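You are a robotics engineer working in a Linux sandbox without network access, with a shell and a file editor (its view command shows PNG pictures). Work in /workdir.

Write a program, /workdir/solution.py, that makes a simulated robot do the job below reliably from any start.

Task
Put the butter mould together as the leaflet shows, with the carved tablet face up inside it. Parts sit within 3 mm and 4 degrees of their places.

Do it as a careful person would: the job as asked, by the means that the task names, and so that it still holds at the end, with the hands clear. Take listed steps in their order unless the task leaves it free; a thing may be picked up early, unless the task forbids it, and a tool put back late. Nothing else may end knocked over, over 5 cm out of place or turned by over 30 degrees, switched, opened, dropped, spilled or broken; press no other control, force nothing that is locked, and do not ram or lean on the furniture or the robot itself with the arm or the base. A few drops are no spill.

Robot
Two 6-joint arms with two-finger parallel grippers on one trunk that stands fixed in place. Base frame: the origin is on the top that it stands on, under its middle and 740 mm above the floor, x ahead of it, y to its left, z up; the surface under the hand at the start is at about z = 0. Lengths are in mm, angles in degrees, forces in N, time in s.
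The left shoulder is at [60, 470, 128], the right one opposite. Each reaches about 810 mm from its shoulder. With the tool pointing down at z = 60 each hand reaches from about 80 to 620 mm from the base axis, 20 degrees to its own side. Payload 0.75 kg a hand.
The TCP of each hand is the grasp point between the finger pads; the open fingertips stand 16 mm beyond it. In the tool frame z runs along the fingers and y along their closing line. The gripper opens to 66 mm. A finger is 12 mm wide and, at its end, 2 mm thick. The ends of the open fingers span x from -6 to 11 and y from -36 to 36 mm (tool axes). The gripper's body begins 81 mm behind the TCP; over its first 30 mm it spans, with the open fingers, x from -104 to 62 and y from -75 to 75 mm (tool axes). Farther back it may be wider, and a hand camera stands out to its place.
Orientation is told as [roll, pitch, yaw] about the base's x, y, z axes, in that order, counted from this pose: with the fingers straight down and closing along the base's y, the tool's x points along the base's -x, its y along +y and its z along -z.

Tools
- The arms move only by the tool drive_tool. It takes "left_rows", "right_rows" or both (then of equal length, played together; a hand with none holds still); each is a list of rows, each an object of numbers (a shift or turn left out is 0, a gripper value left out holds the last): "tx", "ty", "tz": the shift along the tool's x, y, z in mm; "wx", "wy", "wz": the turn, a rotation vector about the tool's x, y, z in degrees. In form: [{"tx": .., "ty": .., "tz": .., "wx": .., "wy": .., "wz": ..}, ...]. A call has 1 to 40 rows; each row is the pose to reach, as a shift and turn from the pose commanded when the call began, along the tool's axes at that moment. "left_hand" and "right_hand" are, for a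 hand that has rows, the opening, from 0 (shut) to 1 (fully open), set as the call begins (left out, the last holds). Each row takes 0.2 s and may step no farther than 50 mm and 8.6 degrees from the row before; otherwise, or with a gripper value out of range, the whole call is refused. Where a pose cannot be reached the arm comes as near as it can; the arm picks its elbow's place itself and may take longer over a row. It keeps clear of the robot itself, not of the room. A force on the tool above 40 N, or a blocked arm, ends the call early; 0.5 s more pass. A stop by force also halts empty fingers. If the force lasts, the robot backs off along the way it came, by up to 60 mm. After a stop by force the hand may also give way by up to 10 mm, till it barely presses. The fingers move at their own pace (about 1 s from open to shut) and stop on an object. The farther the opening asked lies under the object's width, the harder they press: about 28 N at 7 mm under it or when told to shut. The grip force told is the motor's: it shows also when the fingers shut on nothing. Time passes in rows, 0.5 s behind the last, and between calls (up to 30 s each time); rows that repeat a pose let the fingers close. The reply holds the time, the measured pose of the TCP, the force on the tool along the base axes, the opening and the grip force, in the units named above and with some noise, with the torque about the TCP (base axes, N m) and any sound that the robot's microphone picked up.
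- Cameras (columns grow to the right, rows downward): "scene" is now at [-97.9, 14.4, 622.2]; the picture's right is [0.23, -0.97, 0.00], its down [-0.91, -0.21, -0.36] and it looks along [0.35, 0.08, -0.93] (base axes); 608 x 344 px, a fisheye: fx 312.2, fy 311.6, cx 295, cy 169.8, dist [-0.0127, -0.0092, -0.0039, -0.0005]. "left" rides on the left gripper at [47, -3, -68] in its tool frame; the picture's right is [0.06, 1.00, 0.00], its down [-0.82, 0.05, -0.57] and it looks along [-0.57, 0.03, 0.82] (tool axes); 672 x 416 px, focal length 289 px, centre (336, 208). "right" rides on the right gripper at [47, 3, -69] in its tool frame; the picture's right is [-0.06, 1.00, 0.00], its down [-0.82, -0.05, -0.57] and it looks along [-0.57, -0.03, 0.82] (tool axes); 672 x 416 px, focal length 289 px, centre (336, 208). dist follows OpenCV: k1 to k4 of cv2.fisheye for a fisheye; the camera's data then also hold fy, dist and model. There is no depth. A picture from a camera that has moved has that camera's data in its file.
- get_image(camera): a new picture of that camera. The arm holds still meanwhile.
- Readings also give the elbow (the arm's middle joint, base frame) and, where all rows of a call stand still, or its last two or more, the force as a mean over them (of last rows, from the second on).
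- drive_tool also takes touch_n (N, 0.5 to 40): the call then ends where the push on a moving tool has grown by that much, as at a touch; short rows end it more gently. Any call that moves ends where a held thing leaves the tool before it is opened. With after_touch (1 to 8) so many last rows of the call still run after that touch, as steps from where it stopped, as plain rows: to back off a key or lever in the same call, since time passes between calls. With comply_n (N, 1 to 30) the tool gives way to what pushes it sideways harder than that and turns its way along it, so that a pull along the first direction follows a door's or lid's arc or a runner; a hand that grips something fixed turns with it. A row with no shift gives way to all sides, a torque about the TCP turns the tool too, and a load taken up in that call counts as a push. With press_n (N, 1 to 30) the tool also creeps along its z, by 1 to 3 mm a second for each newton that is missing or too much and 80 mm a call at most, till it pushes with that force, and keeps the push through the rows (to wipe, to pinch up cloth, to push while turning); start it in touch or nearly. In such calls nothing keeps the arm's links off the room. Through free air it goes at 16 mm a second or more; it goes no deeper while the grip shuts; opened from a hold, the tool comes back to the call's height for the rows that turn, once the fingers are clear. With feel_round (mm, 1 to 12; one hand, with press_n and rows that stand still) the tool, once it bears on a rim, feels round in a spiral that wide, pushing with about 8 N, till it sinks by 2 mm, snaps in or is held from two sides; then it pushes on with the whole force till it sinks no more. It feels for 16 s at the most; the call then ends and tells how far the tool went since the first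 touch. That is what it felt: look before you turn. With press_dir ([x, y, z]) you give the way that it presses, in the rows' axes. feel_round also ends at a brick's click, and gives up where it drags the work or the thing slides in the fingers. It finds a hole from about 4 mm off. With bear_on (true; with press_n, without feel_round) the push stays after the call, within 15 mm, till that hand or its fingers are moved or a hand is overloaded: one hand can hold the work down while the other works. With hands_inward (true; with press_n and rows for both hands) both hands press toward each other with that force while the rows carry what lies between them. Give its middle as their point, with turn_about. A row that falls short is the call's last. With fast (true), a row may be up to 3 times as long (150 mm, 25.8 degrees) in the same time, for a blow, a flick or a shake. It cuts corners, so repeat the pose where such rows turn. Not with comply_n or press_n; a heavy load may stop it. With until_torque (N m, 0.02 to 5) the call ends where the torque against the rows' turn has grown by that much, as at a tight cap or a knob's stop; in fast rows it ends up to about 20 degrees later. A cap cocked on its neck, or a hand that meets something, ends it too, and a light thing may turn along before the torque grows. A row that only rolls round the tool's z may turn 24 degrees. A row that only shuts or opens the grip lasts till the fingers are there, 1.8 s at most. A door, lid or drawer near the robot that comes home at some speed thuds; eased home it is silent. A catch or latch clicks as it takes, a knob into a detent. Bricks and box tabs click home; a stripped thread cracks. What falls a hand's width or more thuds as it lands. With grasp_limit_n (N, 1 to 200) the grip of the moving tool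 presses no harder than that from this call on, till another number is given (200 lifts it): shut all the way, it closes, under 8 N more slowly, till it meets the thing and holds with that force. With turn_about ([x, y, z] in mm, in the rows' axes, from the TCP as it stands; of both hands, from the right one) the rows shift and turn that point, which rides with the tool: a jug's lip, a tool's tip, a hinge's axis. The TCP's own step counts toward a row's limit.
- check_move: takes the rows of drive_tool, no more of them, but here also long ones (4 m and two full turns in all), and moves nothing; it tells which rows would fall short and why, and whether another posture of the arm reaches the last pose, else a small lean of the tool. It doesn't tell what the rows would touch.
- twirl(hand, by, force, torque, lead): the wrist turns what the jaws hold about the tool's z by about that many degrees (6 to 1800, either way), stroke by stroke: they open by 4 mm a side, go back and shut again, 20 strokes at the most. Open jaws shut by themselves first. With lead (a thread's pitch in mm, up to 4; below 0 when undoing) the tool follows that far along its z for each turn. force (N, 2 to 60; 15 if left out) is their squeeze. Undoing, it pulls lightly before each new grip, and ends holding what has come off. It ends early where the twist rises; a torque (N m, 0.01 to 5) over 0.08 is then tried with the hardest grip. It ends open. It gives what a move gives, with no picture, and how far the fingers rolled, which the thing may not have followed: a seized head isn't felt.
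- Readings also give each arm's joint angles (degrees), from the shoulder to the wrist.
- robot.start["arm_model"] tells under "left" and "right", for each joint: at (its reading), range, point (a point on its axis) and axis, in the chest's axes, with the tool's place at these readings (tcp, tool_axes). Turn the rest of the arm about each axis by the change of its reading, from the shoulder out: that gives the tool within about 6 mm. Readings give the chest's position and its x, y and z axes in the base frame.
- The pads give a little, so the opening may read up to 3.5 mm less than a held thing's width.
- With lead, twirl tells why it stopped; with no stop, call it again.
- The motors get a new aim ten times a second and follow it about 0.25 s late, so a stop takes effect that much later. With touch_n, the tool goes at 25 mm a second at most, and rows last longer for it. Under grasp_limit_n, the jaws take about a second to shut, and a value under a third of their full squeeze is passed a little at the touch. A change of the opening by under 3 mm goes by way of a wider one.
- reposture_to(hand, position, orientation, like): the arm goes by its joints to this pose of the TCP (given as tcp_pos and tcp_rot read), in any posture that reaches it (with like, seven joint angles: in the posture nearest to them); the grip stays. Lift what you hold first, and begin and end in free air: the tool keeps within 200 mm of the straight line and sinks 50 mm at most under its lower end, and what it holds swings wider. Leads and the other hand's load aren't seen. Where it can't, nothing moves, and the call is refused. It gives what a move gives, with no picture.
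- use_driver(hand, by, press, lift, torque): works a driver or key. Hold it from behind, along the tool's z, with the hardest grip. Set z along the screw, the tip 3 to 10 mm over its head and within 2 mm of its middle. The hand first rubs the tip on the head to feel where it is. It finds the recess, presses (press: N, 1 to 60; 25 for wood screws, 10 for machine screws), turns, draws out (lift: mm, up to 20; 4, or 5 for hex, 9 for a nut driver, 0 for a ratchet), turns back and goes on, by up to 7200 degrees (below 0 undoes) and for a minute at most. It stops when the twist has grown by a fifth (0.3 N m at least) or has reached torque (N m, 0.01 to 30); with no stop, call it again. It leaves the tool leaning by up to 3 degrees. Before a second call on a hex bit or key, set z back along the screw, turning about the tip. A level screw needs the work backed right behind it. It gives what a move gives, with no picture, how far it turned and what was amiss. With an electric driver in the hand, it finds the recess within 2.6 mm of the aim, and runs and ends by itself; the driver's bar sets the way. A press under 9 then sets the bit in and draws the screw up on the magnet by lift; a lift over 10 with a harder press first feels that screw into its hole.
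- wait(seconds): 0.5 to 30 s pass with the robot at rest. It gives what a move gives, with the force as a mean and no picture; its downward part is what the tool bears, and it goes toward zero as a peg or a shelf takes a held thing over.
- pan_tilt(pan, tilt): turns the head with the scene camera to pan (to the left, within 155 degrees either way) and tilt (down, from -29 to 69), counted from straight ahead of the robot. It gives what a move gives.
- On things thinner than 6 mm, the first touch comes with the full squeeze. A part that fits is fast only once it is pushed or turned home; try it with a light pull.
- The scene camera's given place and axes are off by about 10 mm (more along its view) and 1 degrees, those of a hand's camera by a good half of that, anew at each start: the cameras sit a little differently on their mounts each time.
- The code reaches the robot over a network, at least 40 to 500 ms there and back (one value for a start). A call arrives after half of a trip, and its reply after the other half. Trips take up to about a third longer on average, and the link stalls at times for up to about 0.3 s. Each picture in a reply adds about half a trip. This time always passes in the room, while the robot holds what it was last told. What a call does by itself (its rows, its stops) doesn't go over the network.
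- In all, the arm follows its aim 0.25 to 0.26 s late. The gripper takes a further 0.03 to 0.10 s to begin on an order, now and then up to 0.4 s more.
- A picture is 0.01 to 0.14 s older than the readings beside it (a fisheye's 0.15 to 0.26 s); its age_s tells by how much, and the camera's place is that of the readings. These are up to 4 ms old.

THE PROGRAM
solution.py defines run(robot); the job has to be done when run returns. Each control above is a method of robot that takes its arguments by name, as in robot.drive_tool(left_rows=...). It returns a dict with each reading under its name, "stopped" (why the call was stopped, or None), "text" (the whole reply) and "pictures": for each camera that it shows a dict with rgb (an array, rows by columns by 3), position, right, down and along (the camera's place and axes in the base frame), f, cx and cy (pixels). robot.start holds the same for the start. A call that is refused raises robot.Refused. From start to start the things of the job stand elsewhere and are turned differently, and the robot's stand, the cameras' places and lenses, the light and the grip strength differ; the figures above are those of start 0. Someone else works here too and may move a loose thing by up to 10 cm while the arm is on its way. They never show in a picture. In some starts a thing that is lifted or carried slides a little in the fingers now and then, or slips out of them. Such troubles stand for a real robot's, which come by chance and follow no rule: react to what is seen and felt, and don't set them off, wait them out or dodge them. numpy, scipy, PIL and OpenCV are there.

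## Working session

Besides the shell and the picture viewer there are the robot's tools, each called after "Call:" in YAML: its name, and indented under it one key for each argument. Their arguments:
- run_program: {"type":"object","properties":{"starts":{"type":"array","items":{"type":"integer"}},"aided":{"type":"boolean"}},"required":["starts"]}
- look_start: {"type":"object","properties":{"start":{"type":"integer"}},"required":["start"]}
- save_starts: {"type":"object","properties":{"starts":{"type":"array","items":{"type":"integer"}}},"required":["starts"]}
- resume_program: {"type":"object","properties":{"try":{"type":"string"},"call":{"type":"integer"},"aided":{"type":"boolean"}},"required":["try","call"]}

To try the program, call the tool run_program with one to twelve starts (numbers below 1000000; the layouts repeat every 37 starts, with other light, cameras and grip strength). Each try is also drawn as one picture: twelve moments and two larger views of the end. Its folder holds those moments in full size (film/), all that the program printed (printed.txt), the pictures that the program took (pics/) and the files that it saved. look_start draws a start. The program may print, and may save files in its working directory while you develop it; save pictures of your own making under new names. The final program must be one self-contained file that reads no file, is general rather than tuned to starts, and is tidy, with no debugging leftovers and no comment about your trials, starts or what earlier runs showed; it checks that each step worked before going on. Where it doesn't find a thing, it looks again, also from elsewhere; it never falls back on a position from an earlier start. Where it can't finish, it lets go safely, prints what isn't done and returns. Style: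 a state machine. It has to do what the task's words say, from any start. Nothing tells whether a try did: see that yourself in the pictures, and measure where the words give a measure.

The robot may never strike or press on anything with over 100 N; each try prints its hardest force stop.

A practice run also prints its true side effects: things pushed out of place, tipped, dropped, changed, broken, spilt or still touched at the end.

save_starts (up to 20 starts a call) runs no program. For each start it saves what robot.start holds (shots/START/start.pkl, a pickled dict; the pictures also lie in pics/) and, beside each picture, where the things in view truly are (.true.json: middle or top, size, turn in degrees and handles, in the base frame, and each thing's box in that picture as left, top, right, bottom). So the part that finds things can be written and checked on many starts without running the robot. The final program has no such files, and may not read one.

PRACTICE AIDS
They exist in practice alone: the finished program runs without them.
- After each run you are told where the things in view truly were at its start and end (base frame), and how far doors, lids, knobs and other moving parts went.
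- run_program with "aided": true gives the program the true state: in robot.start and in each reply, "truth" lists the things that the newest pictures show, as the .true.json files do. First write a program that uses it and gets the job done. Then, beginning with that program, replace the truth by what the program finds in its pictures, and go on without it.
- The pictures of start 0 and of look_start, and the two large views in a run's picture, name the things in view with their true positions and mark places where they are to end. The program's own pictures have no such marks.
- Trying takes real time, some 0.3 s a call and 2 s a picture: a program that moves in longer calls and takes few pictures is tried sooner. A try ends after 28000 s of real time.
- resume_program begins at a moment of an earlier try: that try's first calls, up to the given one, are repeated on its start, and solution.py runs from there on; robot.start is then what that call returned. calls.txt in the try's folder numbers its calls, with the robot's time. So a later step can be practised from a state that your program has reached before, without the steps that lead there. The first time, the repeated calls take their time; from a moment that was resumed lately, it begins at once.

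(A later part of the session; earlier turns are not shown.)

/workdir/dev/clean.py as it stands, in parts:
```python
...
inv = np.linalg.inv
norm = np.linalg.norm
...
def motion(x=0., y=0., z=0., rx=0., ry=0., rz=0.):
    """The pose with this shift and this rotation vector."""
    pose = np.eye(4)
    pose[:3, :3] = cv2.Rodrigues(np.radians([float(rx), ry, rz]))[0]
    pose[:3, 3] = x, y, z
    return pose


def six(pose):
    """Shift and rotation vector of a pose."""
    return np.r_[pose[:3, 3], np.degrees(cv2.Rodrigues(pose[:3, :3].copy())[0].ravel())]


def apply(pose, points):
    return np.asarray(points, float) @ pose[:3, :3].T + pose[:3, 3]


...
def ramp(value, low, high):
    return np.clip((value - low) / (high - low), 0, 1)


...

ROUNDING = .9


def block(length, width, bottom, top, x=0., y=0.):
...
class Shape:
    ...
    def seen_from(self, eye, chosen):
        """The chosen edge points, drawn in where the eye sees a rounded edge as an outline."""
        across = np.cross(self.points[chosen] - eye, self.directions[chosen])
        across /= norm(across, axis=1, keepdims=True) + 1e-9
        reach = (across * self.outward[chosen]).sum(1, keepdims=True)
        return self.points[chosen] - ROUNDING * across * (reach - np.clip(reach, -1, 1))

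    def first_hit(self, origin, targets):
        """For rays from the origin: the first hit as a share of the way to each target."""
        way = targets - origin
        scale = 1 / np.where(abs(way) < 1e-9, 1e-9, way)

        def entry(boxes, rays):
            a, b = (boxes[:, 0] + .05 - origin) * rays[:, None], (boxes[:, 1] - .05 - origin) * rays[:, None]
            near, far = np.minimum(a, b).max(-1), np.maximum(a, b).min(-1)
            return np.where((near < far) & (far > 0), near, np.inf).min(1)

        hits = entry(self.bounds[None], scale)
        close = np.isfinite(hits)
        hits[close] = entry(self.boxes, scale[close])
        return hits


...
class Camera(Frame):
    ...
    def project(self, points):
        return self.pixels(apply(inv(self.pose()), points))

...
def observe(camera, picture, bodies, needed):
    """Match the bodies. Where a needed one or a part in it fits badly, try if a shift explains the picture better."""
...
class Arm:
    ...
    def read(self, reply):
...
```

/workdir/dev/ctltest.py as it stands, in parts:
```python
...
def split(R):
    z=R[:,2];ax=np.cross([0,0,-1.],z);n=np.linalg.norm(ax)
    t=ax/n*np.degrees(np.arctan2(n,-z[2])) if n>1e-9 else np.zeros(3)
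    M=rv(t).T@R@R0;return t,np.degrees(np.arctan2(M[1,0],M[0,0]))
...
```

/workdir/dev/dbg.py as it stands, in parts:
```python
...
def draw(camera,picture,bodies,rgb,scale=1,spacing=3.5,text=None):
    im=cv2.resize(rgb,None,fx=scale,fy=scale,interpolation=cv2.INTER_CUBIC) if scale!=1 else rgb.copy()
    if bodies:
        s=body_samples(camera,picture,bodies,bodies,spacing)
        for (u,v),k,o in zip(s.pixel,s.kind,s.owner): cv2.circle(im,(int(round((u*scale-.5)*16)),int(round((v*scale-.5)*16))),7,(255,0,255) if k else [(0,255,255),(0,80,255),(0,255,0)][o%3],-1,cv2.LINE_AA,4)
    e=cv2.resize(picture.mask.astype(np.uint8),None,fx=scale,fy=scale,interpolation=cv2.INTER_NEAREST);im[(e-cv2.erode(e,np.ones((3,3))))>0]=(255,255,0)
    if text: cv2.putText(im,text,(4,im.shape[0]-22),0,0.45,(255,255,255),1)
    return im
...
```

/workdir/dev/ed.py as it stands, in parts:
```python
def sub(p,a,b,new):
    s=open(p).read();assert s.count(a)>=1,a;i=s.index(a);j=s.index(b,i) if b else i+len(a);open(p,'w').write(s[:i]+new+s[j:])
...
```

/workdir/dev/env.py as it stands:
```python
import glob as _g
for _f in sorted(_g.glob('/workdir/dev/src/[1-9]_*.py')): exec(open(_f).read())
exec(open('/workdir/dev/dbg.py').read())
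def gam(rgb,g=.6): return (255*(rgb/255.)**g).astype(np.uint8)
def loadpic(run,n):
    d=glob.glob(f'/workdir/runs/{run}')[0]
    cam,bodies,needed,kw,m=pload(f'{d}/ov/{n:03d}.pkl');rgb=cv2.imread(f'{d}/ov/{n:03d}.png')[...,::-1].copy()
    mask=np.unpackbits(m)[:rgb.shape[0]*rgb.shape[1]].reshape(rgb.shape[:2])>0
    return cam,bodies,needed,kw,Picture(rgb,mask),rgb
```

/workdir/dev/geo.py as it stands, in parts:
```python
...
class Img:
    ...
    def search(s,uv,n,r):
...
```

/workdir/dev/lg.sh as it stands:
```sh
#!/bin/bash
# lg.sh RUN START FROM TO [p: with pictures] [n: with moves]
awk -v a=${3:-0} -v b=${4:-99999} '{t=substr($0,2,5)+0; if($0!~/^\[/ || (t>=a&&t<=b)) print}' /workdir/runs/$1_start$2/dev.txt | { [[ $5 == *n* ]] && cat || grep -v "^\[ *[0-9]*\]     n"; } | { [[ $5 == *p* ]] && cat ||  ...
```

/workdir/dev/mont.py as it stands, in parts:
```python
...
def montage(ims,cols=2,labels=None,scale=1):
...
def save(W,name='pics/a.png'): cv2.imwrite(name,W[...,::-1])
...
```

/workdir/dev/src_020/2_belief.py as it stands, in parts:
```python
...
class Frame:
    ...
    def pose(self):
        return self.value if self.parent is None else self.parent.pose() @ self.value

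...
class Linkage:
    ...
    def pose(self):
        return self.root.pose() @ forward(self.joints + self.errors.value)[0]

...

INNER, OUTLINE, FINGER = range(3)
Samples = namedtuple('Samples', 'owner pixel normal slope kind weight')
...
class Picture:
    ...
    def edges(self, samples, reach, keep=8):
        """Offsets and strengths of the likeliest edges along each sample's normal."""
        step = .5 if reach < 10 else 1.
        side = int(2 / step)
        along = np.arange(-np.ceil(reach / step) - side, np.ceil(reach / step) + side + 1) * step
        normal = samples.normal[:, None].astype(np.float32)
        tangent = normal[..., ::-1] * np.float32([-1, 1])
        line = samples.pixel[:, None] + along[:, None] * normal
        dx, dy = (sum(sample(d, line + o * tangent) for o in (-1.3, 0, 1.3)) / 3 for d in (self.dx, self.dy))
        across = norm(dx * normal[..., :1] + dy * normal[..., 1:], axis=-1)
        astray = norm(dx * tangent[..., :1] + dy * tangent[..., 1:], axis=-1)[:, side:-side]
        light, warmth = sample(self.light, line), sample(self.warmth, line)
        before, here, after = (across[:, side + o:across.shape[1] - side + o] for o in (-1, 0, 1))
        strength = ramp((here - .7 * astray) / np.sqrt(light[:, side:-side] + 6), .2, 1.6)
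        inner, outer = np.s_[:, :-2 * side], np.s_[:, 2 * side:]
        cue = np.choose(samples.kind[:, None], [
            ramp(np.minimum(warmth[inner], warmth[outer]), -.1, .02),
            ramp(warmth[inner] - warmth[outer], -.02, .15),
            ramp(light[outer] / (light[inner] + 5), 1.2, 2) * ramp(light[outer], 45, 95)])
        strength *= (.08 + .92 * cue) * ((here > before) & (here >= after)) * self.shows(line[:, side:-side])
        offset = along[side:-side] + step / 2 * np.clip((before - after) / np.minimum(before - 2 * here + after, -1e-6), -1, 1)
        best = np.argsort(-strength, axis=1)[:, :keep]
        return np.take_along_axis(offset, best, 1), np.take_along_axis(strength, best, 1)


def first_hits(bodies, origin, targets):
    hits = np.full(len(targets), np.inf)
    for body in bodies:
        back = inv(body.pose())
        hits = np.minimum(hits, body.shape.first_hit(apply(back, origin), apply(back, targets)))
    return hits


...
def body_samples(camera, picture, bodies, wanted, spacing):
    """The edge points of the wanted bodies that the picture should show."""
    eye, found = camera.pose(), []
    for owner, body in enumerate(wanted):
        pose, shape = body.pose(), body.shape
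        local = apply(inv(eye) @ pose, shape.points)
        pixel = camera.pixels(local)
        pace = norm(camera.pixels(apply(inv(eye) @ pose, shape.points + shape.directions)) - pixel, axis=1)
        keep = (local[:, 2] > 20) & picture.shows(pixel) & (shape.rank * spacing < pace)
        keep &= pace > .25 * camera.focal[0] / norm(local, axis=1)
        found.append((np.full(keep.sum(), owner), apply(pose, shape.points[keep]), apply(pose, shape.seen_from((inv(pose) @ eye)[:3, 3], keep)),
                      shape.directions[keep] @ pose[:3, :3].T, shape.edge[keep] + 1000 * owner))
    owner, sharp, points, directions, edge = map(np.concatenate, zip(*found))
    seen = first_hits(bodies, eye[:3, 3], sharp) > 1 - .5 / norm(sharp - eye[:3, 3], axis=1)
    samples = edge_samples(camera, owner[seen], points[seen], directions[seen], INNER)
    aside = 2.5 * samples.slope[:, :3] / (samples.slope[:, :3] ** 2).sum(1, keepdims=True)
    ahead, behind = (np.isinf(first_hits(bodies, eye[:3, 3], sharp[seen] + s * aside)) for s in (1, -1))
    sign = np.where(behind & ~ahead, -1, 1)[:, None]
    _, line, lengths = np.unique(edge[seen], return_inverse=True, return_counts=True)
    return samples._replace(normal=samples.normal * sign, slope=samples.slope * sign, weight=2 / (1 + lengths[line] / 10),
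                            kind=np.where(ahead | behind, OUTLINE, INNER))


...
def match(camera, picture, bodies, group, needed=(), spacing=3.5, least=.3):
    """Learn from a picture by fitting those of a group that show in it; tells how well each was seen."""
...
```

View /workdir/pics/a.png

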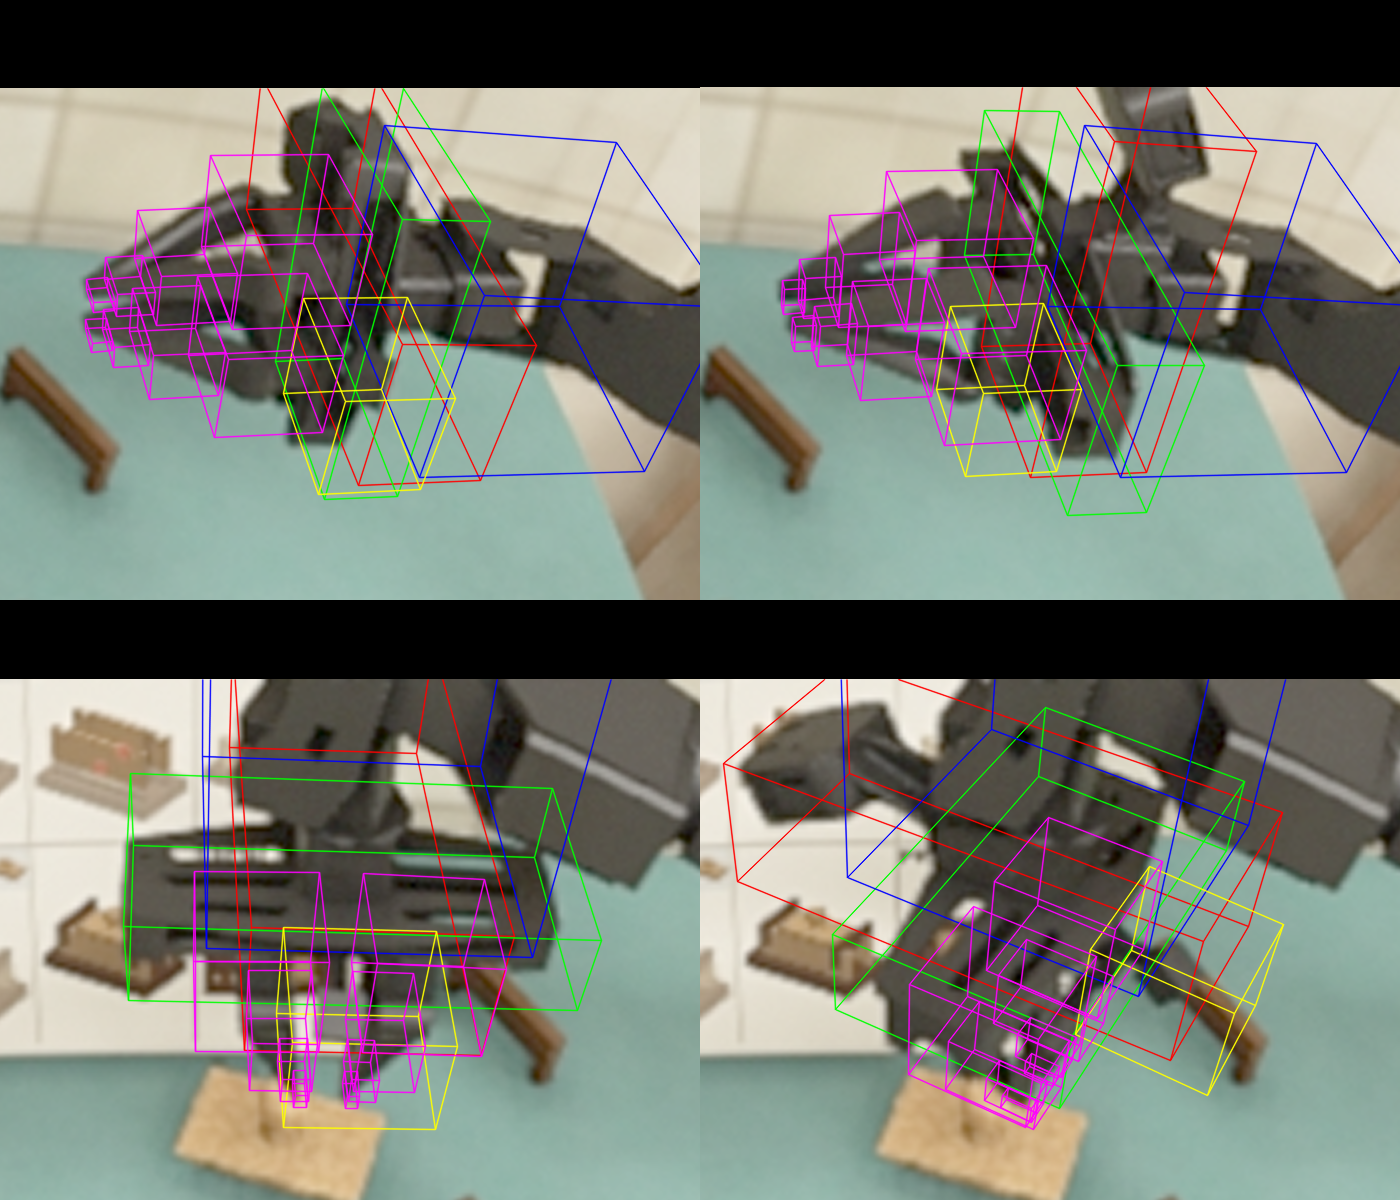

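```bash
cd /workdir; for s in 14 18 19 21 22 23 24 25 26 27; do echo "== $s"; awk '/plan .* clamp/{p=$0} /GRASP.*clamp/{print p} /CARRY.*clamp/{c=1} c&&/in hand/{print; c=0} /AIMED clamp|RESULT clamp/' runs/020_start$s/dev.txt | sed 's/  */ /g; s/errors.*//; s/ at .*//' | cut -c1-170; done
```

```text
== 14
[ 439] plan left clamp cost 0.9 grasp [ 7. -0. 49. 0. -0. 180.]
[ 456] in hand [ 0.9 0.2 2.1 0.1 -3.2 0.1] 
[ 472] AIMED clamp (1, -1) [ 5.8 1.1 40.3] tilt 9 err [-1.1 0.6 -2.8]
[ 490] RESULT clamp RELEASE looks 2 true [-1. -0.8 2.3] tilt 3 err [-1.3 0.2 -3.7] [-2.9 -0.1 -1.4 -0.2 1.5 -0.3] hand [ 1.4 0.2 2.5 0.3 -5.5 0.3]
[ 508] plan right clamp cost 4.8 grasp [-19. 0. 49. 0. -25. 0.]
[ 531] in hand [ 1.7 -0. -2.9 -0. 0.3 0.3] 
[ 552] AIMED clamp (-1, 1) [-6.2 -3.2 35.3] tilt 10 err [ 1.9 -0.3 -0.6]
[ 569] RESULT clamp RELEASE looks 2 true [ 0.3 -0.5 0.3] tilt 0 err [ 1.7 -0.5 -1.1] [ 1.8 -1. -0.8 -0. -0.4 -0.5] hand [ 1.4 0.1 -2.7 0.7 1. -0.1]
== 18
[ 468] plan right clamp cost 0.7 grasp [-15. 0. 49. 0. 0. 0.]
[ 485] in hand [-0.3 -0. -0.2 -0.1 0.1 0.3] 
[ 490] AIMED clamp (-1, 1) [-4.5 -1.8 38.3] tilt 9 err [-0.7 -0. -0.2]
[ 507] RESULT clamp RELEASE looks 2 true [2. 1. 0.3] tilt 0 err [-0.6 -0.8 -0.3] [ 1.6 0.3 0. -0. -0.1 0.2] hand [-0.3 -0.1 -0.2 -0.4 0.3 0.1]
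[ 525] plan right clamp cost 0.8 grasp [-15. 0. 49. 0. 0. 0.]
[ 542] in hand [ 1.2 -0. 1.2 -0.1 -0. -0. ] 
[ 552] AIMED clamp (-1, -1) [-4. 2.6 39.3] tilt 9 err [-1. -0.1 0.2]
[ 572] RESULT clamp RELEASE looks 2 true [0.7 0.7 0.3] tilt 0 err [ 0.9 -0.7 -2.5] [ 2.2 0.1 -2.2 0.2 -2. 0.2] hand [ 0.4 -0.6 3.6 -0.3 -5.8 -0.2]
== 19
[ 494] plan right clamp cost 0.8 grasp [-15. 0. 49. 0. 0. 0.]
[ 514] in hand [-1.5 0.1 2.8 0.1 -2.9 0.3] 
[ 519] AIMED clamp (-1, -1) [-8.4 1.2 42.3] tilt 9 err [ 3.2 0.1 -4. ]
[ 544] RESULT clamp RELEASE looks 2 true [-1.9 -0.3 0.3] tilt 0 err [ 0.9 -0.2 -2.8] [ 1.1 -0.2 -2.4 -0.2 -4.6 -0.5] hand [ 4. 0.2 1.7 0.2 -17.8 0.4]
[ 563] plan right clamp cost 1.0 grasp [ 15. -0. 49. 0. -0. 180.]
[ 583] in hand [-0.6 0.1 3.6 0. -3.6 0.3] 
[ 588] AIMED clamp (1, -1) [ 8.1 1.2 41.3] tilt 9 err [-3.2 0.5 -4.5]
[ 610] RESULT clamp RELEASE looks 2 true [ 1.3 -0.5 0.3] tilt 1 err [-1.1 0.1 -3.8] [-2.2 -0.2 -3.4 0.6 4.8 0.1] hand [ 3.6 0.1 2.9 -0.1 -16. 0.1]
== 21
[ 487] plan right clamp cost 1.4 grasp [-5. 0. 48. 0. 16. 0.]
[ 507] in hand [ 0.4 -0.2 0.8 0. -1.7 -0.3] 
[ 529] AIMED clamp (-1, -1) [-3.9 3.3 40.3] tilt 9 err [ 0.6 -0.3 -1.9]
[ 550] RESULT clamp RELEASE looks 2 true [-2.8 -0.8 1.3] tilt 2 err [ 0. 0.2 -0.2] [-1.5 -0.8 1.2 -0.3 -3. -0. ] hand [ 2.4 -0.2 -0.9 0.1 -10.5 -0.4]
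[ 573] plan right clamp cost 2.9 grasp [ 7. 0. 47. 0. 25. 0.]
[ 599] in hand [ 0.5 -0.1 2.4 -0. -0.5 -0. ] 
[ 621] AIMED clamp (1, 1) [ 4.9 -1.6 37.3] tilt 10 err [ 1.6 -0.1 -2.5]
[ 641] RESULT clamp RELEASE looks 2 true [-2.2 0.2 0.3] tilt 0 err [ 2.2 -0.8 -2.6] [ 0.6 -0.3 -2.3 -0.4 -1.1 0.5] hand [ 0.2 -0.2 2.6 0.2 -3.3 -0.3]
== 22
[ 436] plan right clamp cost 0.9 grasp [ 15. -0. 49. 0. -0. 180.]
[ 455] in hand [ 0.7 -0.5 3.2 -0.1 -3.6 -0.5] 
[ 459] AIMED clamp (1, -1) [ 6.2 0.8 44.3] tilt 9 err [-1.3 1.1 -3. ]
[ 480] RESULT clamp RELEASE looks 2 true [-0.2 -1.4 0.3] tilt 0 err [ 0.6 0.8 -1.2] [ 0.1 -0.5 -0.9 0. 0.9 0.3] hand [ 3.5 -0.2 -0.3 0. -13.1 -0.2]
[ 498] plan right clamp cost 1.5 grasp [-15. 0. 49. 0. 0. 0.]
[ 517] in hand [-2.8 -0.5 2.7 -0.1 -3.1 -0.4] 
[ 527] AIMED clamp (-1, -1) [-7.9 1.5 43.3] tilt 9 err [ 2.8 0.3 -4. ]
[ 548] RESULT clamp RELEASE looks 2 true [0.1 0.5 0.3] tilt 0 err [-0.6 -0.5 -2.1] [ 0.2 0.1 -1.7 0.3 -2. -0.7] hand [ 2.7 -0.2 -1.1 0.3 -15.7 0.1]
== 23
[ 491] plan right clamp cost 0.2 grasp [-7. 0. 49. 0. 0. 0.]
[ 512] in hand [ 0.1 -0. 1.5 0. 1.7 0.1] 
[ 518] AIMED clamp (-1, 1) [-5. -2.1 37.3] tilt 9 err [-0.4 0.1 -0.3]
[ 540] RESULT clamp RELEASE looks 2 true [1.6 0.5 0.3] tilt 0 err [-1. 0. -0.3] [ 0.9 0.1 0. 0.1 -0.1 -0.2] hand [ 0.1 -0.1 1.3 0.1 1.9 0.2]
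[ 563] plan right clamp cost 3.4 grasp [ 5. 0. 48. 0. 16. 0.]
[ 584] in hand [-0.7 -0. 1.2 -0. 0.3 0.1] 
[ 610] AIMED clamp (-1, -1) [-7.4 2.3 40.3] tilt 10 err [ 2.4 0.4 -1.5]
[ 632] RESULT clamp RELEASE looks 2 true [-1.6 -0.5 0.3] tilt 0 err [ 2.5 -0. -1.3] [ 0.8 -0.3 -1. -0. 0.7 -0.1] hand [-2.3 -0. 1.3 0.1 3.4 0.3]
== 24
[ 486] plan right clamp cost 1.1 grasp [ 15. -0. 49. 0. -0. 180.]
[ 506] in hand [-0. 0. 0. -0.1 -0.5 0.1] 
[ 516] AIMED clamp (1, 1) [ 4.7 -1.4 39.3] tilt 9 err [ 0.9 -0.1 -0.7]
[ 535] RESULT clamp RELEASE looks 2 true [-0.9 0.2 0.3] tilt 0 err [-1.7 -0.5 -3.5] [-3.8 -0.9 -3.2 -0.5 3.3 -0.4] hand [-0.1 0.1 3.7 -0.4 -7.7 0.3]
[ 552] plan right clamp cost 1.4 grasp [ 14. -0. 49. 13. -0. -180.]
[ 570] in hand [-0.1 0. 1. 0. -1.4 0. ] 
[ 580] AIMED clamp (1, -1) [ 6.5 2.3 38.3] tilt 10 err [-1.4 -0. -0.8]
[ 598] RESULT clamp RELEASE looks 2 true [-0.3 0.5 0.3] tilt 0 err [-1. -0.5 -1.6] [-1.8 0.2 -1.3 0.4 1.6 -0.1] hand [ 0.2 -0. 1.2 -0. -4.1 0.1]
== 25
[ 458] plan right clamp cost 0.6 grasp [ 6. -0. 49. 13. -0. -180.]
[ 485] plan right clamp cost 0.9 grasp [ 15. -0. 49. 0. -0. 180.]
[ 505] in hand [-0.7 -0. -2. -0.1 0.4 0. ] 
[ 510] AIMED clamp (1, 1) [ 6. -4. 38.3] tilt 9 err [-1. 0.7 0. ]
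[ 530] RESULT clamp RELEASE looks 2 true [1. 0. 1.3] tilt 1 err [-0.9 0.3 -0.1] [-0.4 0. 1.2 0.2 0.5 0.4] hand [-0.9 -0.1 -2. -0.4 1.3 0.1]
[ 547] plan right clamp cost 0.9 grasp [ 15. -0. 49. 0. -0. 180.]
[ 567] in hand [ 0.4 -0.4 1.2 -0.7 3.2 -0.3] 
[ 578] AIMED clamp (1, -1) [ 4. 2. 42.3] tilt 11 err [-0.2 0. -0.9]
[ 598] RESULT clamp RELEASE looks 2 true [0. 0. 0.3] tilt 0 err [-1.7 0.6 -1.2] [-2.3 0.5 -0.9 -0.1 0.7 0.4] hand [ 0.3 -0.4 1.4 -1.1 3. -0.3]
== 26
[ 434] plan right clamp cost 0.3 grasp [ 7. -0. 49. 0. -0. 180.]
[ 452] in hand [-1.7 -0.3 7.6 -0.2 -5.3 -0.2] 
[ 462] AIMED clamp (1, -1) [ 8. 1. 41.3] tilt 9 err [-3. 0.5 -2.9]
[ 486] RESULT clamp RELEASE looks 2 true [2. 0. 0.3] tilt 0 err [-2.5 -0.6 -2.2] [-1.4 -0.6 -1.9 -0.4 1.6 0.2] hand [ 0.6 -0.1 2.6 -0.5 -9.3 0.3]
[ 505] plan right clamp cost 1.2 grasp [ 7. -0. 49. 0. -0. 180.]
[ 524] in hand [ 2.1 -0. -0.8 0. -0.2 -0. ] 
[ 545] AIMED clamp (1, 1) [ 5. -2. 43.3] tilt 10 err [ 0.3 0. -0.5]
[ 564] RESULT clamp RELEASE looks 2 true [ 0. -1. 0.3] tilt 0 err [-0.2 0.4 -0.5] [-0.7 -0.7 -0.2 -0.3 0.4 -0.4] hand [ 2.3 -0.1 -0.9 -0. -1.2 0.5]
== 27
[ 380] plan right clamp cost 0.9 grasp [-15. 0. 49. 0. 0. 0.]
[ 397] in hand [-1.6 -0.3 2.8 -0.1 -2.7 -0.4] 
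[ 412] AIMED clamp (-1, 1) [-8.7 -0.8 42.3] tilt 9 err [ 3.7 -0.8 -3.4]
[ 439] RESULT clamp LIFT_OUT looks 2 true [ 0.7 0.2 12.3] tilt 7 err [-0.6 0. -2.7] [ 2.3 0. 9.7 -0.3 -5.1 -0.3] hand [ 3.8 -0.1 -1. -0.1 -17.2 -0.2]
[ 445] in hand [ 4.6 -0. -1.7 -0.1 -20.3 -0.1] 
[ 460] AIMED clamp (1, 1) [ 7.3 -2.2 38.3] tilt 10 err [ 0.6 -0. 0.7]
[ 487] RESULT clamp LIFT_OUT looks 2 true [ 1.1 2.2 12.3] tilt 1 err [ 0.8 -0.5 0.4] [ 2.1 2.1 12.7 1. -1. -0.5] hand [ 5.5 0. -2.1 0.6 -23.1 0.2]
[ 492] in hand [ 5.5 0. -2.3 0.4 -23.1 0.1] 
[ 497] AIMED clamp (-1, 1) [-4.1 -2.8 41.3] tilt 9 err [0.3 0.1 0.6]
[ 516] RESULT clamp RELEASE looks 2 true [-0.3 0.5 0.3] tilt 0 err [ 0.9 -0. 0.3] [ 0.2 0.3 0.6 -0.1 0.2 0.1] hand [ 5.6 0. -2.5 0.5 -23.3 0. ]
[ 547] plan right clamp cost 31.1 grasp [-19. 0. 49. 0. -25. 0.]
[ 568] in hand [ 0.4 -0. -1.4 0.2 -0.3 0. ] 
```

```bash
cd /workdir; W=200 dev/lg.sh 020 19 494 545 p; W=200 dev/lg.sh 020 27 390 440 p
```

```text
[ 494] pic 69 call 231 (0.3s) base:135/0.98 ramm:170/1.00 *clam:98/0.96 [ 0.5 1.6 -0.3 -0.1 -0.1 0.1]
[ 494] plan right clamp cost 0.8 grasp [-15. 0. 49. 0. 0. 0.] at [ 365. -227. -0.] seat [ 74. 0. 53. 0. 0. -90.]
[ 494] GRASP call 231 right clamp w 66.1
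[ 500] pic 70 call 234 (0.3s) base:45/0.89 ramm:126/0.85 *clam:170/0.94 [ 0.5 0.5 -0.1 0.2 -0.1 0. ]
[ 509] CARRY call 238 right clamp w 12.9
[ 514] pic 71 call 240 (0.8s) *clam:142/0.97 *base:212/0.98 sh:117/0.94 tabl:49/0.89 side:108/0.87 side:263/0.94 end:79/0.78 end:42/0.94 [ 3.7 0. -2.1 -0.1 -2.9 -0.3] [-0.9 1. 0.3 0.2 0. -0.1]
[ 514] in hand [-1.5 0.1 2.8 0.1 -2.9 0.3] errors [-0.4 -0.2 0.2 2.4 -2.1 0.1]
[ 514] AIM call 240 right clamp w 12.9
[ 519] pic 72 call 242 (0.5s) *clam:143/0.96 *base:338/0.89 sh:125/0.96 tabl:42/0.97 side:15/0.65 side:206/0.94 end:57/0.99 end:42/0.89 [ 0.1 -0.1 -0.1 -0.1 -0.1 -0. ] [-0.2 -0.2 -0.2 -0.1 0.1 -0. ]
[ 519] AIMED clamp (-1, -1) [-8.4 1.2 42.3] tilt 9 err [ 3.2 0.1 -4. ]
[ 519] ENTER call 242 right clamp w 12.9
[ 534] pic 73 call 246 (1.2s) *clam:150/0.87 *base:251/0.95 sh:163/0.95 tabl:29/1.00 side:16/0.65 side:226/0.93 end:27/1.00 end:31/0.56 [ 5.3 0.3 4.8 0.2 -10.7 0.3] [0.2 0.4 0.4 0.1 0. 0. ]
[ 534] touch [ 5.7 -0. 7.3 0.2 -10.5 0. ] [ 1. 1. 13. 13.1] true [-0.9 -0. 10.3] tilt 7 err [ 2.3 -0.4 -3.3]
[ 534] SEAT call 246 right clamp w 12.9
[ 544] pic 74 call 249 (1.1s) *clam:155/0.93 *base:226/0.96 sh:105/0.97 tabl:21/0.90 side:15/1.00 side:304/0.97 end:26/0.89 [ 1.7 -0.3 1.8 -0.2 -4. -0.4] [-0. 0.1 0. 0. 0.1 0. ]
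[ 544] touch [ 1.1 -0.2 -2.4 -0.2 -4.6 -0.5] [-5.1 -5.1 0.2 0.1] true [-1.9 -0.3 0.3] tilt 0 err [ 0.9 -0.2 -2.8]
[ 544] RESULT clamp RELEASE looks 2 true [-1.9 -0.3 0.3] tilt 0 err [ 0.9 -0.2 -2.8] [ 1.1 -0.2 -2.4 -0.2 -4.6 -0.5] hand [ 4. 0.2 1.7 0.2 -17.8 0.4]
[ 544] RELEASE call 249 right clamp w 12.9
[ 394] CARRY call 197 right clamp w 12.8
[ 397] pic 57 call 199 (0.7s) *clam:143/0.97 *base:144/0.91 sh:21/0.81 ramm:27/0.92 tabl:55/0.95 side:125/0.94 side:241/0.93 end:41/0.93 end:87/0.96 [ 3.5 -0.1 -2.2 0.1 -2.7 0.4] [-1.2 0.9 0.5 0.2 -0.
[ 397] in hand [-1.6 -0.3 2.8 -0.1 -2.7 -0.4] errors [-0.3 0.4 0. 0.7 0.1 0.5]
[ 397] AIM call 199 right clamp w 12.8
[ 401] pic 58 call 201 (0.4s) *clam:144/0.97 *base:162/0.95 ramm:37/0.88 tabl:49/0.88 side:195/0.93 end:28/0.96 end:21/0.87 [ 0. -0. -0.1 0. -0. 0. ] [-0. -0.3 -0.3 -0. 0. -0. ]
[ 406] pic 59 call 204 (0.7s) *clam:143/0.93 *base:169/0.91 ramm:36/0.88 tabl:49/0.86 side:11/0.92 side:201/0.88 end:29/0.97 end:17/1.00 [ 0. 0. -0. 0. -0. -0.] [-0. 0.2 -0.1 -0. 0. -0. ]
[ 412] pic 60 call 207 (0.3s) *clam:143/0.97 *base:168/0.96 ramm:40/0.90 tabl:51/0.86 side:197/0.89 end:30/0.97 end:21/0.91 [-0. -0. 0. -0. 0. 0.] [-0.1 -0.1 0.1 -0. -0. 0. ]
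[ 412] AIMED clamp (-1, 1) [-8.7 -0.8 42.3] tilt 9 err [ 3.7 -0.8 -3.4]
[ 412] ENTER call 207 right clamp w 12.8
[ 426] pic 61 call 211 (1.2s) *clam:147/0.96 *base:170/0.98 ramm:51/0.93 tabl:35/0.95 side:16/0.87 side:215/0.99 end:30/0.72 [ 5.4 0.1 4.5 -0. -9.6 0.2] [ 0.2 0.3 0.4 0.1 0.1 -0. ]
[ 426] touch [ 5.1 0.3 11.5 0.2 -9.5 0.3] [ 5.8 5.8 16.6 16.7] true [-1.3 0.7 14.3] tilt 7 err [ 2.5 -0.3 -3.1]
[ 426] SEAT call 211 right clamp w 12.8
[ 439] pic 62 call 216 (1.1s) *clam:158/0.81 *base:223/0.96 ramm:64/0.93 tabl:18/0.94 side:15/0.79 side:287/0.97 end:25/0.49 [ 2. -0. 4.8 -0.1 -5. -0.5] [-0.2 -0.3 0.1 0.1 0. 0. ]
[ 439] touch [ 2.3 0. 9.7 -0.3 -5.1 -0.3] [ 6.7 6.7 12.6 12.6] true [ 0.7 0.2 12.3] tilt 7 err [-0.6 0. -2.7]
[ 439] RESULT clamp LIFT_OUT looks 2 true [ 0.7 0.2 12.3] tilt 7 err [-0.6 0. -2.7] [ 2.3 0. 9.7 -0.3 -5.1 -0.3] hand [ 3.8 -0.1 -1. -0.1 -17.2 -0.2]
[ 439] LIFT_OUT call 216 right clamp w 12.8
```

```bash
cd /workdir; cat > /tmp/t1.py <<'E'
exec(open('/workdir/dev/env.py').read())
ims=[]
for run,n in(('020_start19',71),('020_start19',73),('020_start18',None)):
    if n is None:
        import re
        L=open(f'/workdir/runs/{run}/dev.txt').read();n=int(re.search(r'CARRY call \d+ \w+ clamp.*?pic (\d+)',L,re.S)[1])
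    cam,bodies,needed,kw,pic,rgb=loadpic(run,n)
    part=needed[0];S=3
    prior=draw(cam,pic,[part],gam(rgb,.55),scale=S)
    observe(cam,pic,bodies,needed)
    post=draw(cam,pic,[part],gam(rgb,.55),scale=S)
    crop=lambda im:im[0*S:330*S,260*S:410*S]
    ims+=[crop(prior),crop(post)]
save(montage(ims[:4],4,scale=1),'/workdir/pics/a.png')
E
python3 /tmp/t1.py
```

```text
(no output)
```

View /workdir/pics/a.png

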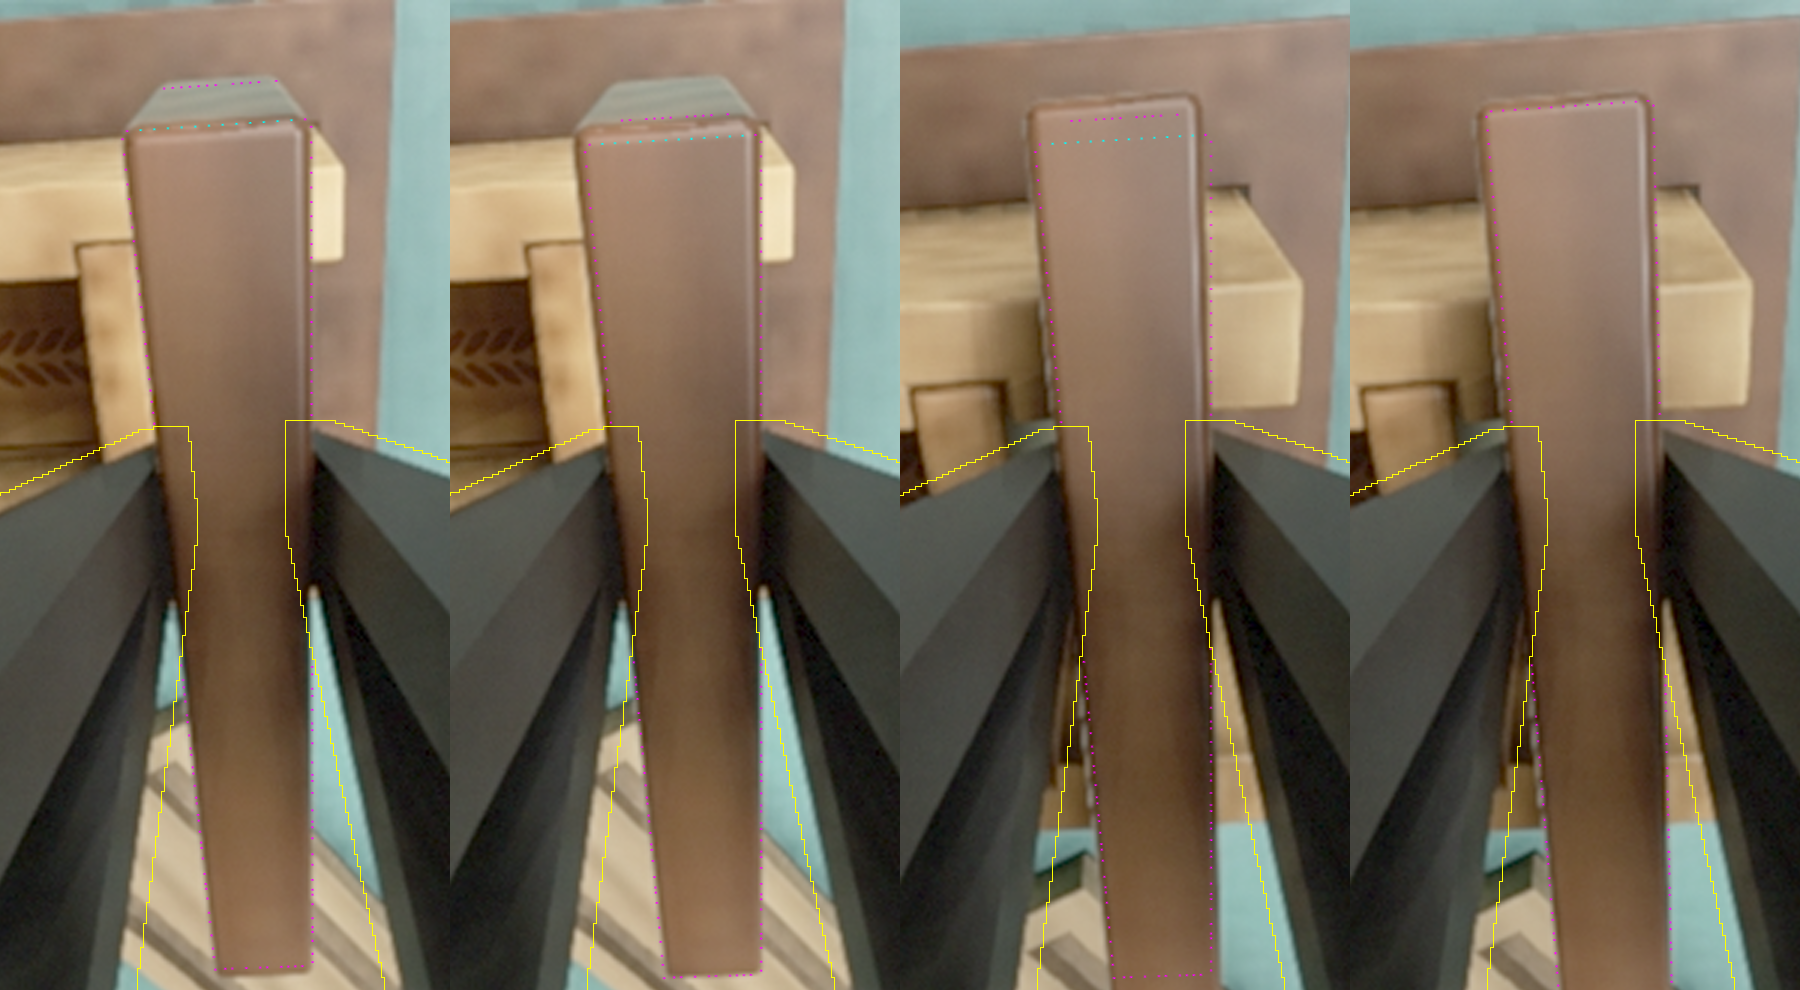

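```bash
cd /workdir; cat dev/ed.py; cat > /tmp/e1.py <<'E'
exec(open('/workdir/dev/ed.py').read())
sub(G,"    def first_hit(self",None,'''    def grazed(self, eye, chosen):
        """Which of the chosen edge points border on a face that is seen so flat that it mirrors the room."""
        view = eye - self.points[chosen]
        slant = self.outward[chosen] * view / norm(view, axis=1, keepdims=True)
        return ((slant > .01) & (slant < GRAZING)).any(1)

    def first_hit(self''')
sub(G,"ROUNDING = .9\n",None,"ROUNDING = .9\nGRAZING = .3\n")
sub(B,"INNER, OUTLINE, FINGER = range(3)",None,"INNER, OUTLINE, GLOSSY, FINGER = range(4)")
sub(B,"            ramp(warmth[inner] - warmth[outer], -.02, .15),\n",None,"            ramp(warmth[inner] - warmth[outer], -.02, .15),\n            .5 + .5 * ramp(np.maximum(warmth[inner], warmth[outer]), -.1, .02),\n")
sub(B,"        found.append((np.full(keep.sum(), owner)","    seen = first_hits(",'''        viewpoint = (inv(pose) @ eye)[:3, 3]
        found.append((np.full(keep.sum(), owner), apply(pose, shape.points[keep]), apply(pose, shape.seen_from(viewpoint, keep)),
                      shape.directions[keep] @ pose[:3, :3].T, shape.edge[keep] + 1000 * owner,
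                      shape.grazed(viewpoint, keep) & shape.dark))
    owner, sharp, points, directions, edge, glossy = map(np.concatenate, zip(*found))
''')
sub(B,"kind=np.where(ahead | behind, OUTLINE, INNER))",None,"kind=np.where(glossy[seen], GLOSSY, np.where(ahead | behind, OUTLINE, INNER)))")
E
python3 /tmp/e1.py; sed -n '/^def body_samples/,/^def agreement/p' dev/src/2_belief.py
cat > /tmp/t2.py <<'E'
exec(open('/workdir/dev/env.py').read())
import re
np.set_printoptions(precision=1)
def cases():
    for d in sorted(glob.glob('/workdir/runs/019_*')+glob.glob('/workdir/runs/020_*')):
        L=open(d+'/dev.txt').read()
        for m in re.finditer(r'GRASP call \d+ \w+ clamp[^\n]*\n(?:[^\n]*pic[^\n]*\n)+[^\n]*CARRY call \d+ \w+ clamp[^\n]*\n[^\n]*pic (\d+)[^\n]*\n[^\n]*in hand \[(.*?)\](.*?)AIMED[^\n]*err \[(.*?)\]',L,re.S):
            yield d.split('/')[-1],int(m[1]),np.array(m[2].split(),float),np.array(m[4].split(),float)
C=list(cases())
def test(show=True):
    out=[]
    for run,n,old,err in C:
        cam,bodies,needed,kw,pic,rgb=loadpic(run,n);part=needed[0];v0=part.value
        s=match(cam,pic,bodies,[part],[part])[part]
        d=six(inv(v0@motion(z=23))@part.value@motion(z=23));out.append(d)
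        if show:print(run,n,'old',old[[0,2,4]],'err',err,'moved',d[[0,2,4]],round(s.share,2))
    out=np.array(out);print('median',np.median(out,0),'mad',1.48*np.median(abs(out-np.median(out,0)),0),'sd',out.std(0))
if __name__=='__main__':
    GRAZING=0;test(False);GRAZING=.3;test()
E
python3 /tmp/t2.py
```

```text
def sub(p,a,b,new):
    s=open(p).read();assert s.count(a)>=1,a;i=s.index(a);j=s.index(b,i) if b else i+len(a);open(p,'w').write(s[:i]+new+s[j:])
G,B,S,A,P,J=[f'/workdir/dev/src/{n}.py' for n in('1_geometry','2_belief','3_survey','4_arm','5_plan','6_job')];H='/workdir/dev/hook.py'
def body_samples(camera, picture, bodies, wanted, spacing):
    """The edge points of the wanted bodies that the picture should show."""
    eye, found = camera.pose(), []
    for owner, body in enumerate(wanted):
        pose, shape = body.pose(), body.shape
        local = apply(inv(eye) @ pose, shape.points)
        pixel = camera.pixels(local)
        pace = norm(camera.pixels(apply(inv(eye) @ pose, shape.points + shape.directions)) - pixel, axis=1)
        keep = (local[:, 2] > 20) & picture.shows(pixel) & (shape.rank * spacing < pace)
        keep &= pace > .25 * camera.focal[0] / norm(local, axis=1)
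        viewpoint = (inv(pose) @ eye)[:3, 3]
        found.append((np.full(keep.sum(), owner), apply(pose, shape.points[keep]), apply(pose, shape.seen_from(viewpoint, keep)),
                      shape.directions[keep] @ pose[:3, :3].T, shape.edge[keep] + 1000 * owner,
                      shape.grazed(viewpoint, keep) & shape.dark))
    owner, sharp, points, directions, edge, glossy = map(np.concatenate, zip(*found))
    seen = first_hits(bodies, eye[:3, 3], sharp) > 1 - .5 / norm(sharp - eye[:3, 3], axis=1)
    samples = edge_samples(camera, owner[seen], points[seen], directions[seen], INNER)
    aside = 2.5 * samples.slope[:, :3] / (samples.slope[:, :3] ** 2).sum(1, keepdims=True)
    ahead, behind = (np.isinf(first_hits(bodies, eye[:3, 3], sharp[seen] + s * aside)) for s in (1, -1))
    sign = np.where(behind & ~ahead, -1, 1)[:, None]
    _, line, lengths = np.unique(edge[seen], return_inverse=True, return_counts=True)
    return samples._replace(normal=samples.normal * sign, slope=samples.slope * sign, weight=2 / (1 + lengths[line] / 10),
                            kind=np.where(glossy[seen], GLOSSY, np.where(ahead | behind, OUTLINE, INNER)))


def agreement(misses, strength, width):
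median [-0.2 -0.  -1.   0.   0.1 -0. ] mad [1.5 0.1 1.5 0.1 1.9 0.2] sd [1.7 0.1 1.2 0.2 2.1 0.2]
020_start14 67 old [ 0.9  2.1 -3.2] err [-1.1  0.6 -2.8] moved [-0.3  0.8  0.1] 0.96
020_start14 79 old [ 1.7 -2.9  0.3] err [ 1.9 -0.3 -0.6] moved [-2.8  1.4  0.2] 0.96
020_start18 71 old [-0.3 -0.2  0.1] err [-0.7 -0.  -0.2] moved [-0.   0.5  0.1] 0.97
020_start18 80 old [ 1.2  1.2 -0. ] err [-1.  -0.1  0.2] moved [-0.2 -0.2 -0.1] 0.96
020_start19 71 old [-1.5  2.8 -2.9] err [ 3.2  0.1 -4. ] moved [ 2.5 -2.  -2.9] 0.97
020_start19 80 old [-0.6  3.6 -3.6] err [-3.2  0.5 -4.5] moved [0.1 1.6 0.1] 0.96
020_start21 67 old [ 0.4  0.8 -1.7] err [ 0.6 -0.3 -1.9] moved [ 0.3 -0.6 -1.8] 0.97
020_start21 79 old [ 0.5  2.4 -0.5] err [ 1.6 -0.1 -2.5] moved [ 0.8 -1.3 -0.9] 1.0
020_start22 65 old [ 0.7  3.2 -3.6] err [-1.3  1.1 -3. ] moved [-1.2 -2.4  3.7] 0.96
020_start22 74 old [-2.8  2.7 -3.1] err [ 2.8  0.3 -4. ] moved [ 3.7 -2.3 -3.1] 0.99
020_start23 60 old [0.1 1.5 1.7] err [-0.4  0.1 -0.3] moved [-1.3 -1.6  1.6] 0.97
020_start23 69 old [-0.7  1.2  0.3] err [ 2.4  0.4 -1.5] moved [ 0.6 -1.   0.1] 1.0
020_start24 74 old [-0.   0.  -0.5] err [ 0.9 -0.1 -0.7] moved [-0.5  0.8  0.7] 0.92
020_start24 84 old [-0.1  1.  -1.4] err [-1.4 -0.  -0.8] moved [-0.6 -0.5  1.4] 0.98
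020_start25 68 old [-0.7 -2.   0.4] err [-1.   0.7  0. ] moved [-0.6  0.8 -0.5] 0.91
020_start25 77 old [0.4 1.2 3.2] err [-0.2  0.  -0.9] moved [ 1.3 -1.1 -3.2] 0.96
020_start26 63 old [-1.7  7.6 -5.3] err [-3.   0.5 -2.9] moved [-0.3  0.3 -0.6] 0.9
020_start26 73 old [ 2.1 -0.8 -0.2] err [ 0.3  0.  -0.5] moved [1.8 0.7 0.2] 0.99
020_start27 57 old [-1.6  2.8 -2.7] err [ 3.7 -0.8 -3.4] moved [ 2.5 -2.3 -2.7] 0.97
median [-0.  -0.  -0.5  0.   0.1 -0. ] mad [0.9 0.1 1.8 0.1 1.  0.2] sd [1.5 0.1 1.3 0.2 1.7 0.2]
```

```bash
cd /workdir; cat > /tmp/t1.py <<'E'
exec(open('/workdir/dev/env.py').read())
ims=[];S=5
for run,n in(('020_start19',71),('020_start22',74),('020_start22',65),('020_start25',77)):
    cam,bodies,needed,kw,pic,rgb=loadpic(run,n)
    part=needed[0]
    prior=draw(cam,pic,[part],gam(rgb,.7),scale=S)
    print(six(part.value))
    match(cam,pic,bodies,[part],[part])
    post=draw(cam,pic,[part],gam(rgb,.7),scale=S)
    u=int(cam.project(apply(part.pose(),[0,0,45]))[0]);v=int(cam.project(apply(part.pose(),[[52,0,45],[-52,0,45]]))[:,1].max())
    crop=lambda im:np.r_[im[0:70*S,(u-45)*S:(u+45)*S],im[(v-12)*S:(v+12)*S,(u-45)*S:(u+45)*S]]
    ims.append((crop(prior),crop(post)))
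save(montage([i[0] for i in ims]+[i[1] for i in ims],4,scale=1),'/workdir/pics/a.png')
E
python3 /tmp/t1.py
```

```text
[-15.51   0.    48.9    0.   179.92   0.  ]
[ -15.64    0.     48.6     0.   -179.96    0.  ]
[-14.93   0.    48.73 180.    -0.    -0.04]
[-14.6    0.    49.9  180.    -0.    -0.14]
```

View /workdir/pics/a.png

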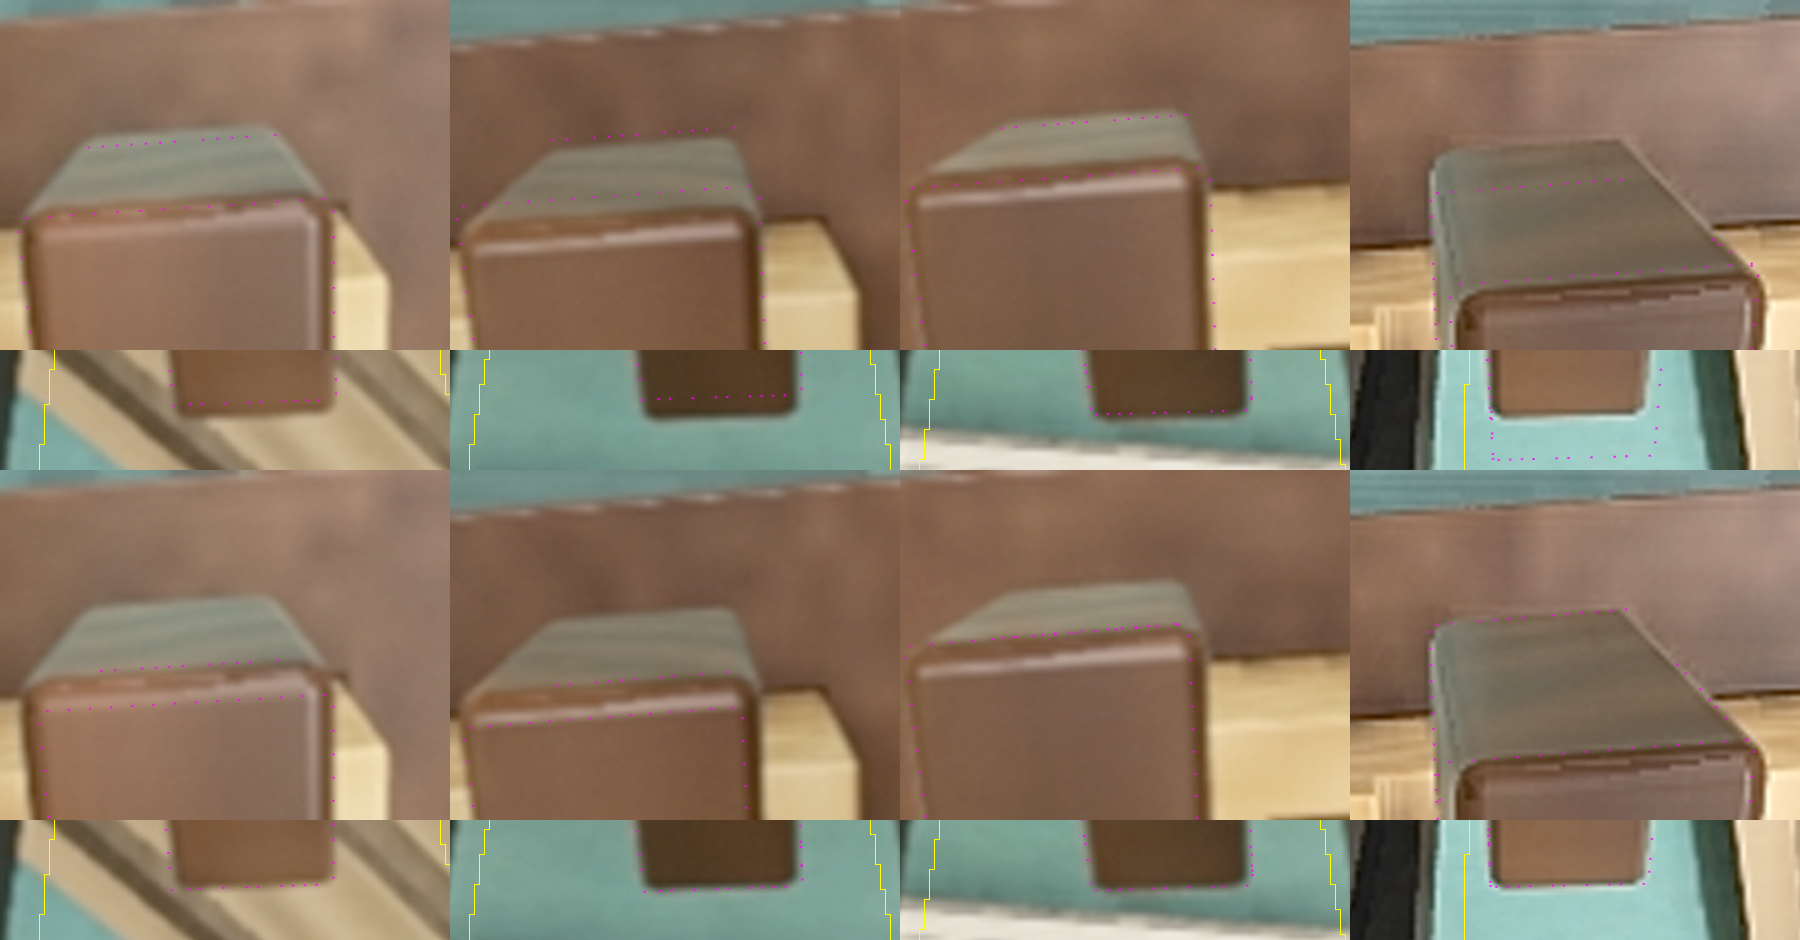

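```bash
cd /workdir; cat > /tmp/t1.py <<'E'
exec(open('/tmp/t2.py').read().split("if __name__")[0])
rows=[]
for run,n,old,err in C:
    cam,bodies,needed,kw,pic,rgb=loadpic(run,n);part=needed[0]
    u=int(cam.project(apply(part.pose(),[0,0,45]))[0])
    c=lambda im:im[0:110,u-45:u+45]
    w=cv2.applyColorMap(np.clip(128+pic.warmth*600,0,255).astype(np.uint8),cv2.COLORMAP_JET)[...,::-1]
    op=cv2.morphologyEx(rgb,cv2.MORPH_OPEN,np.ones((5,5),np.uint8))
    rows.append(np.r_[c(gam(rgb,.7)),c(w),c(gam(op,.7))])
save(montage(rows[:20],10,scale=2),'/workdir/pics/a.png')
E
python3 /tmp/t1.py
```

```text
(no output)
```

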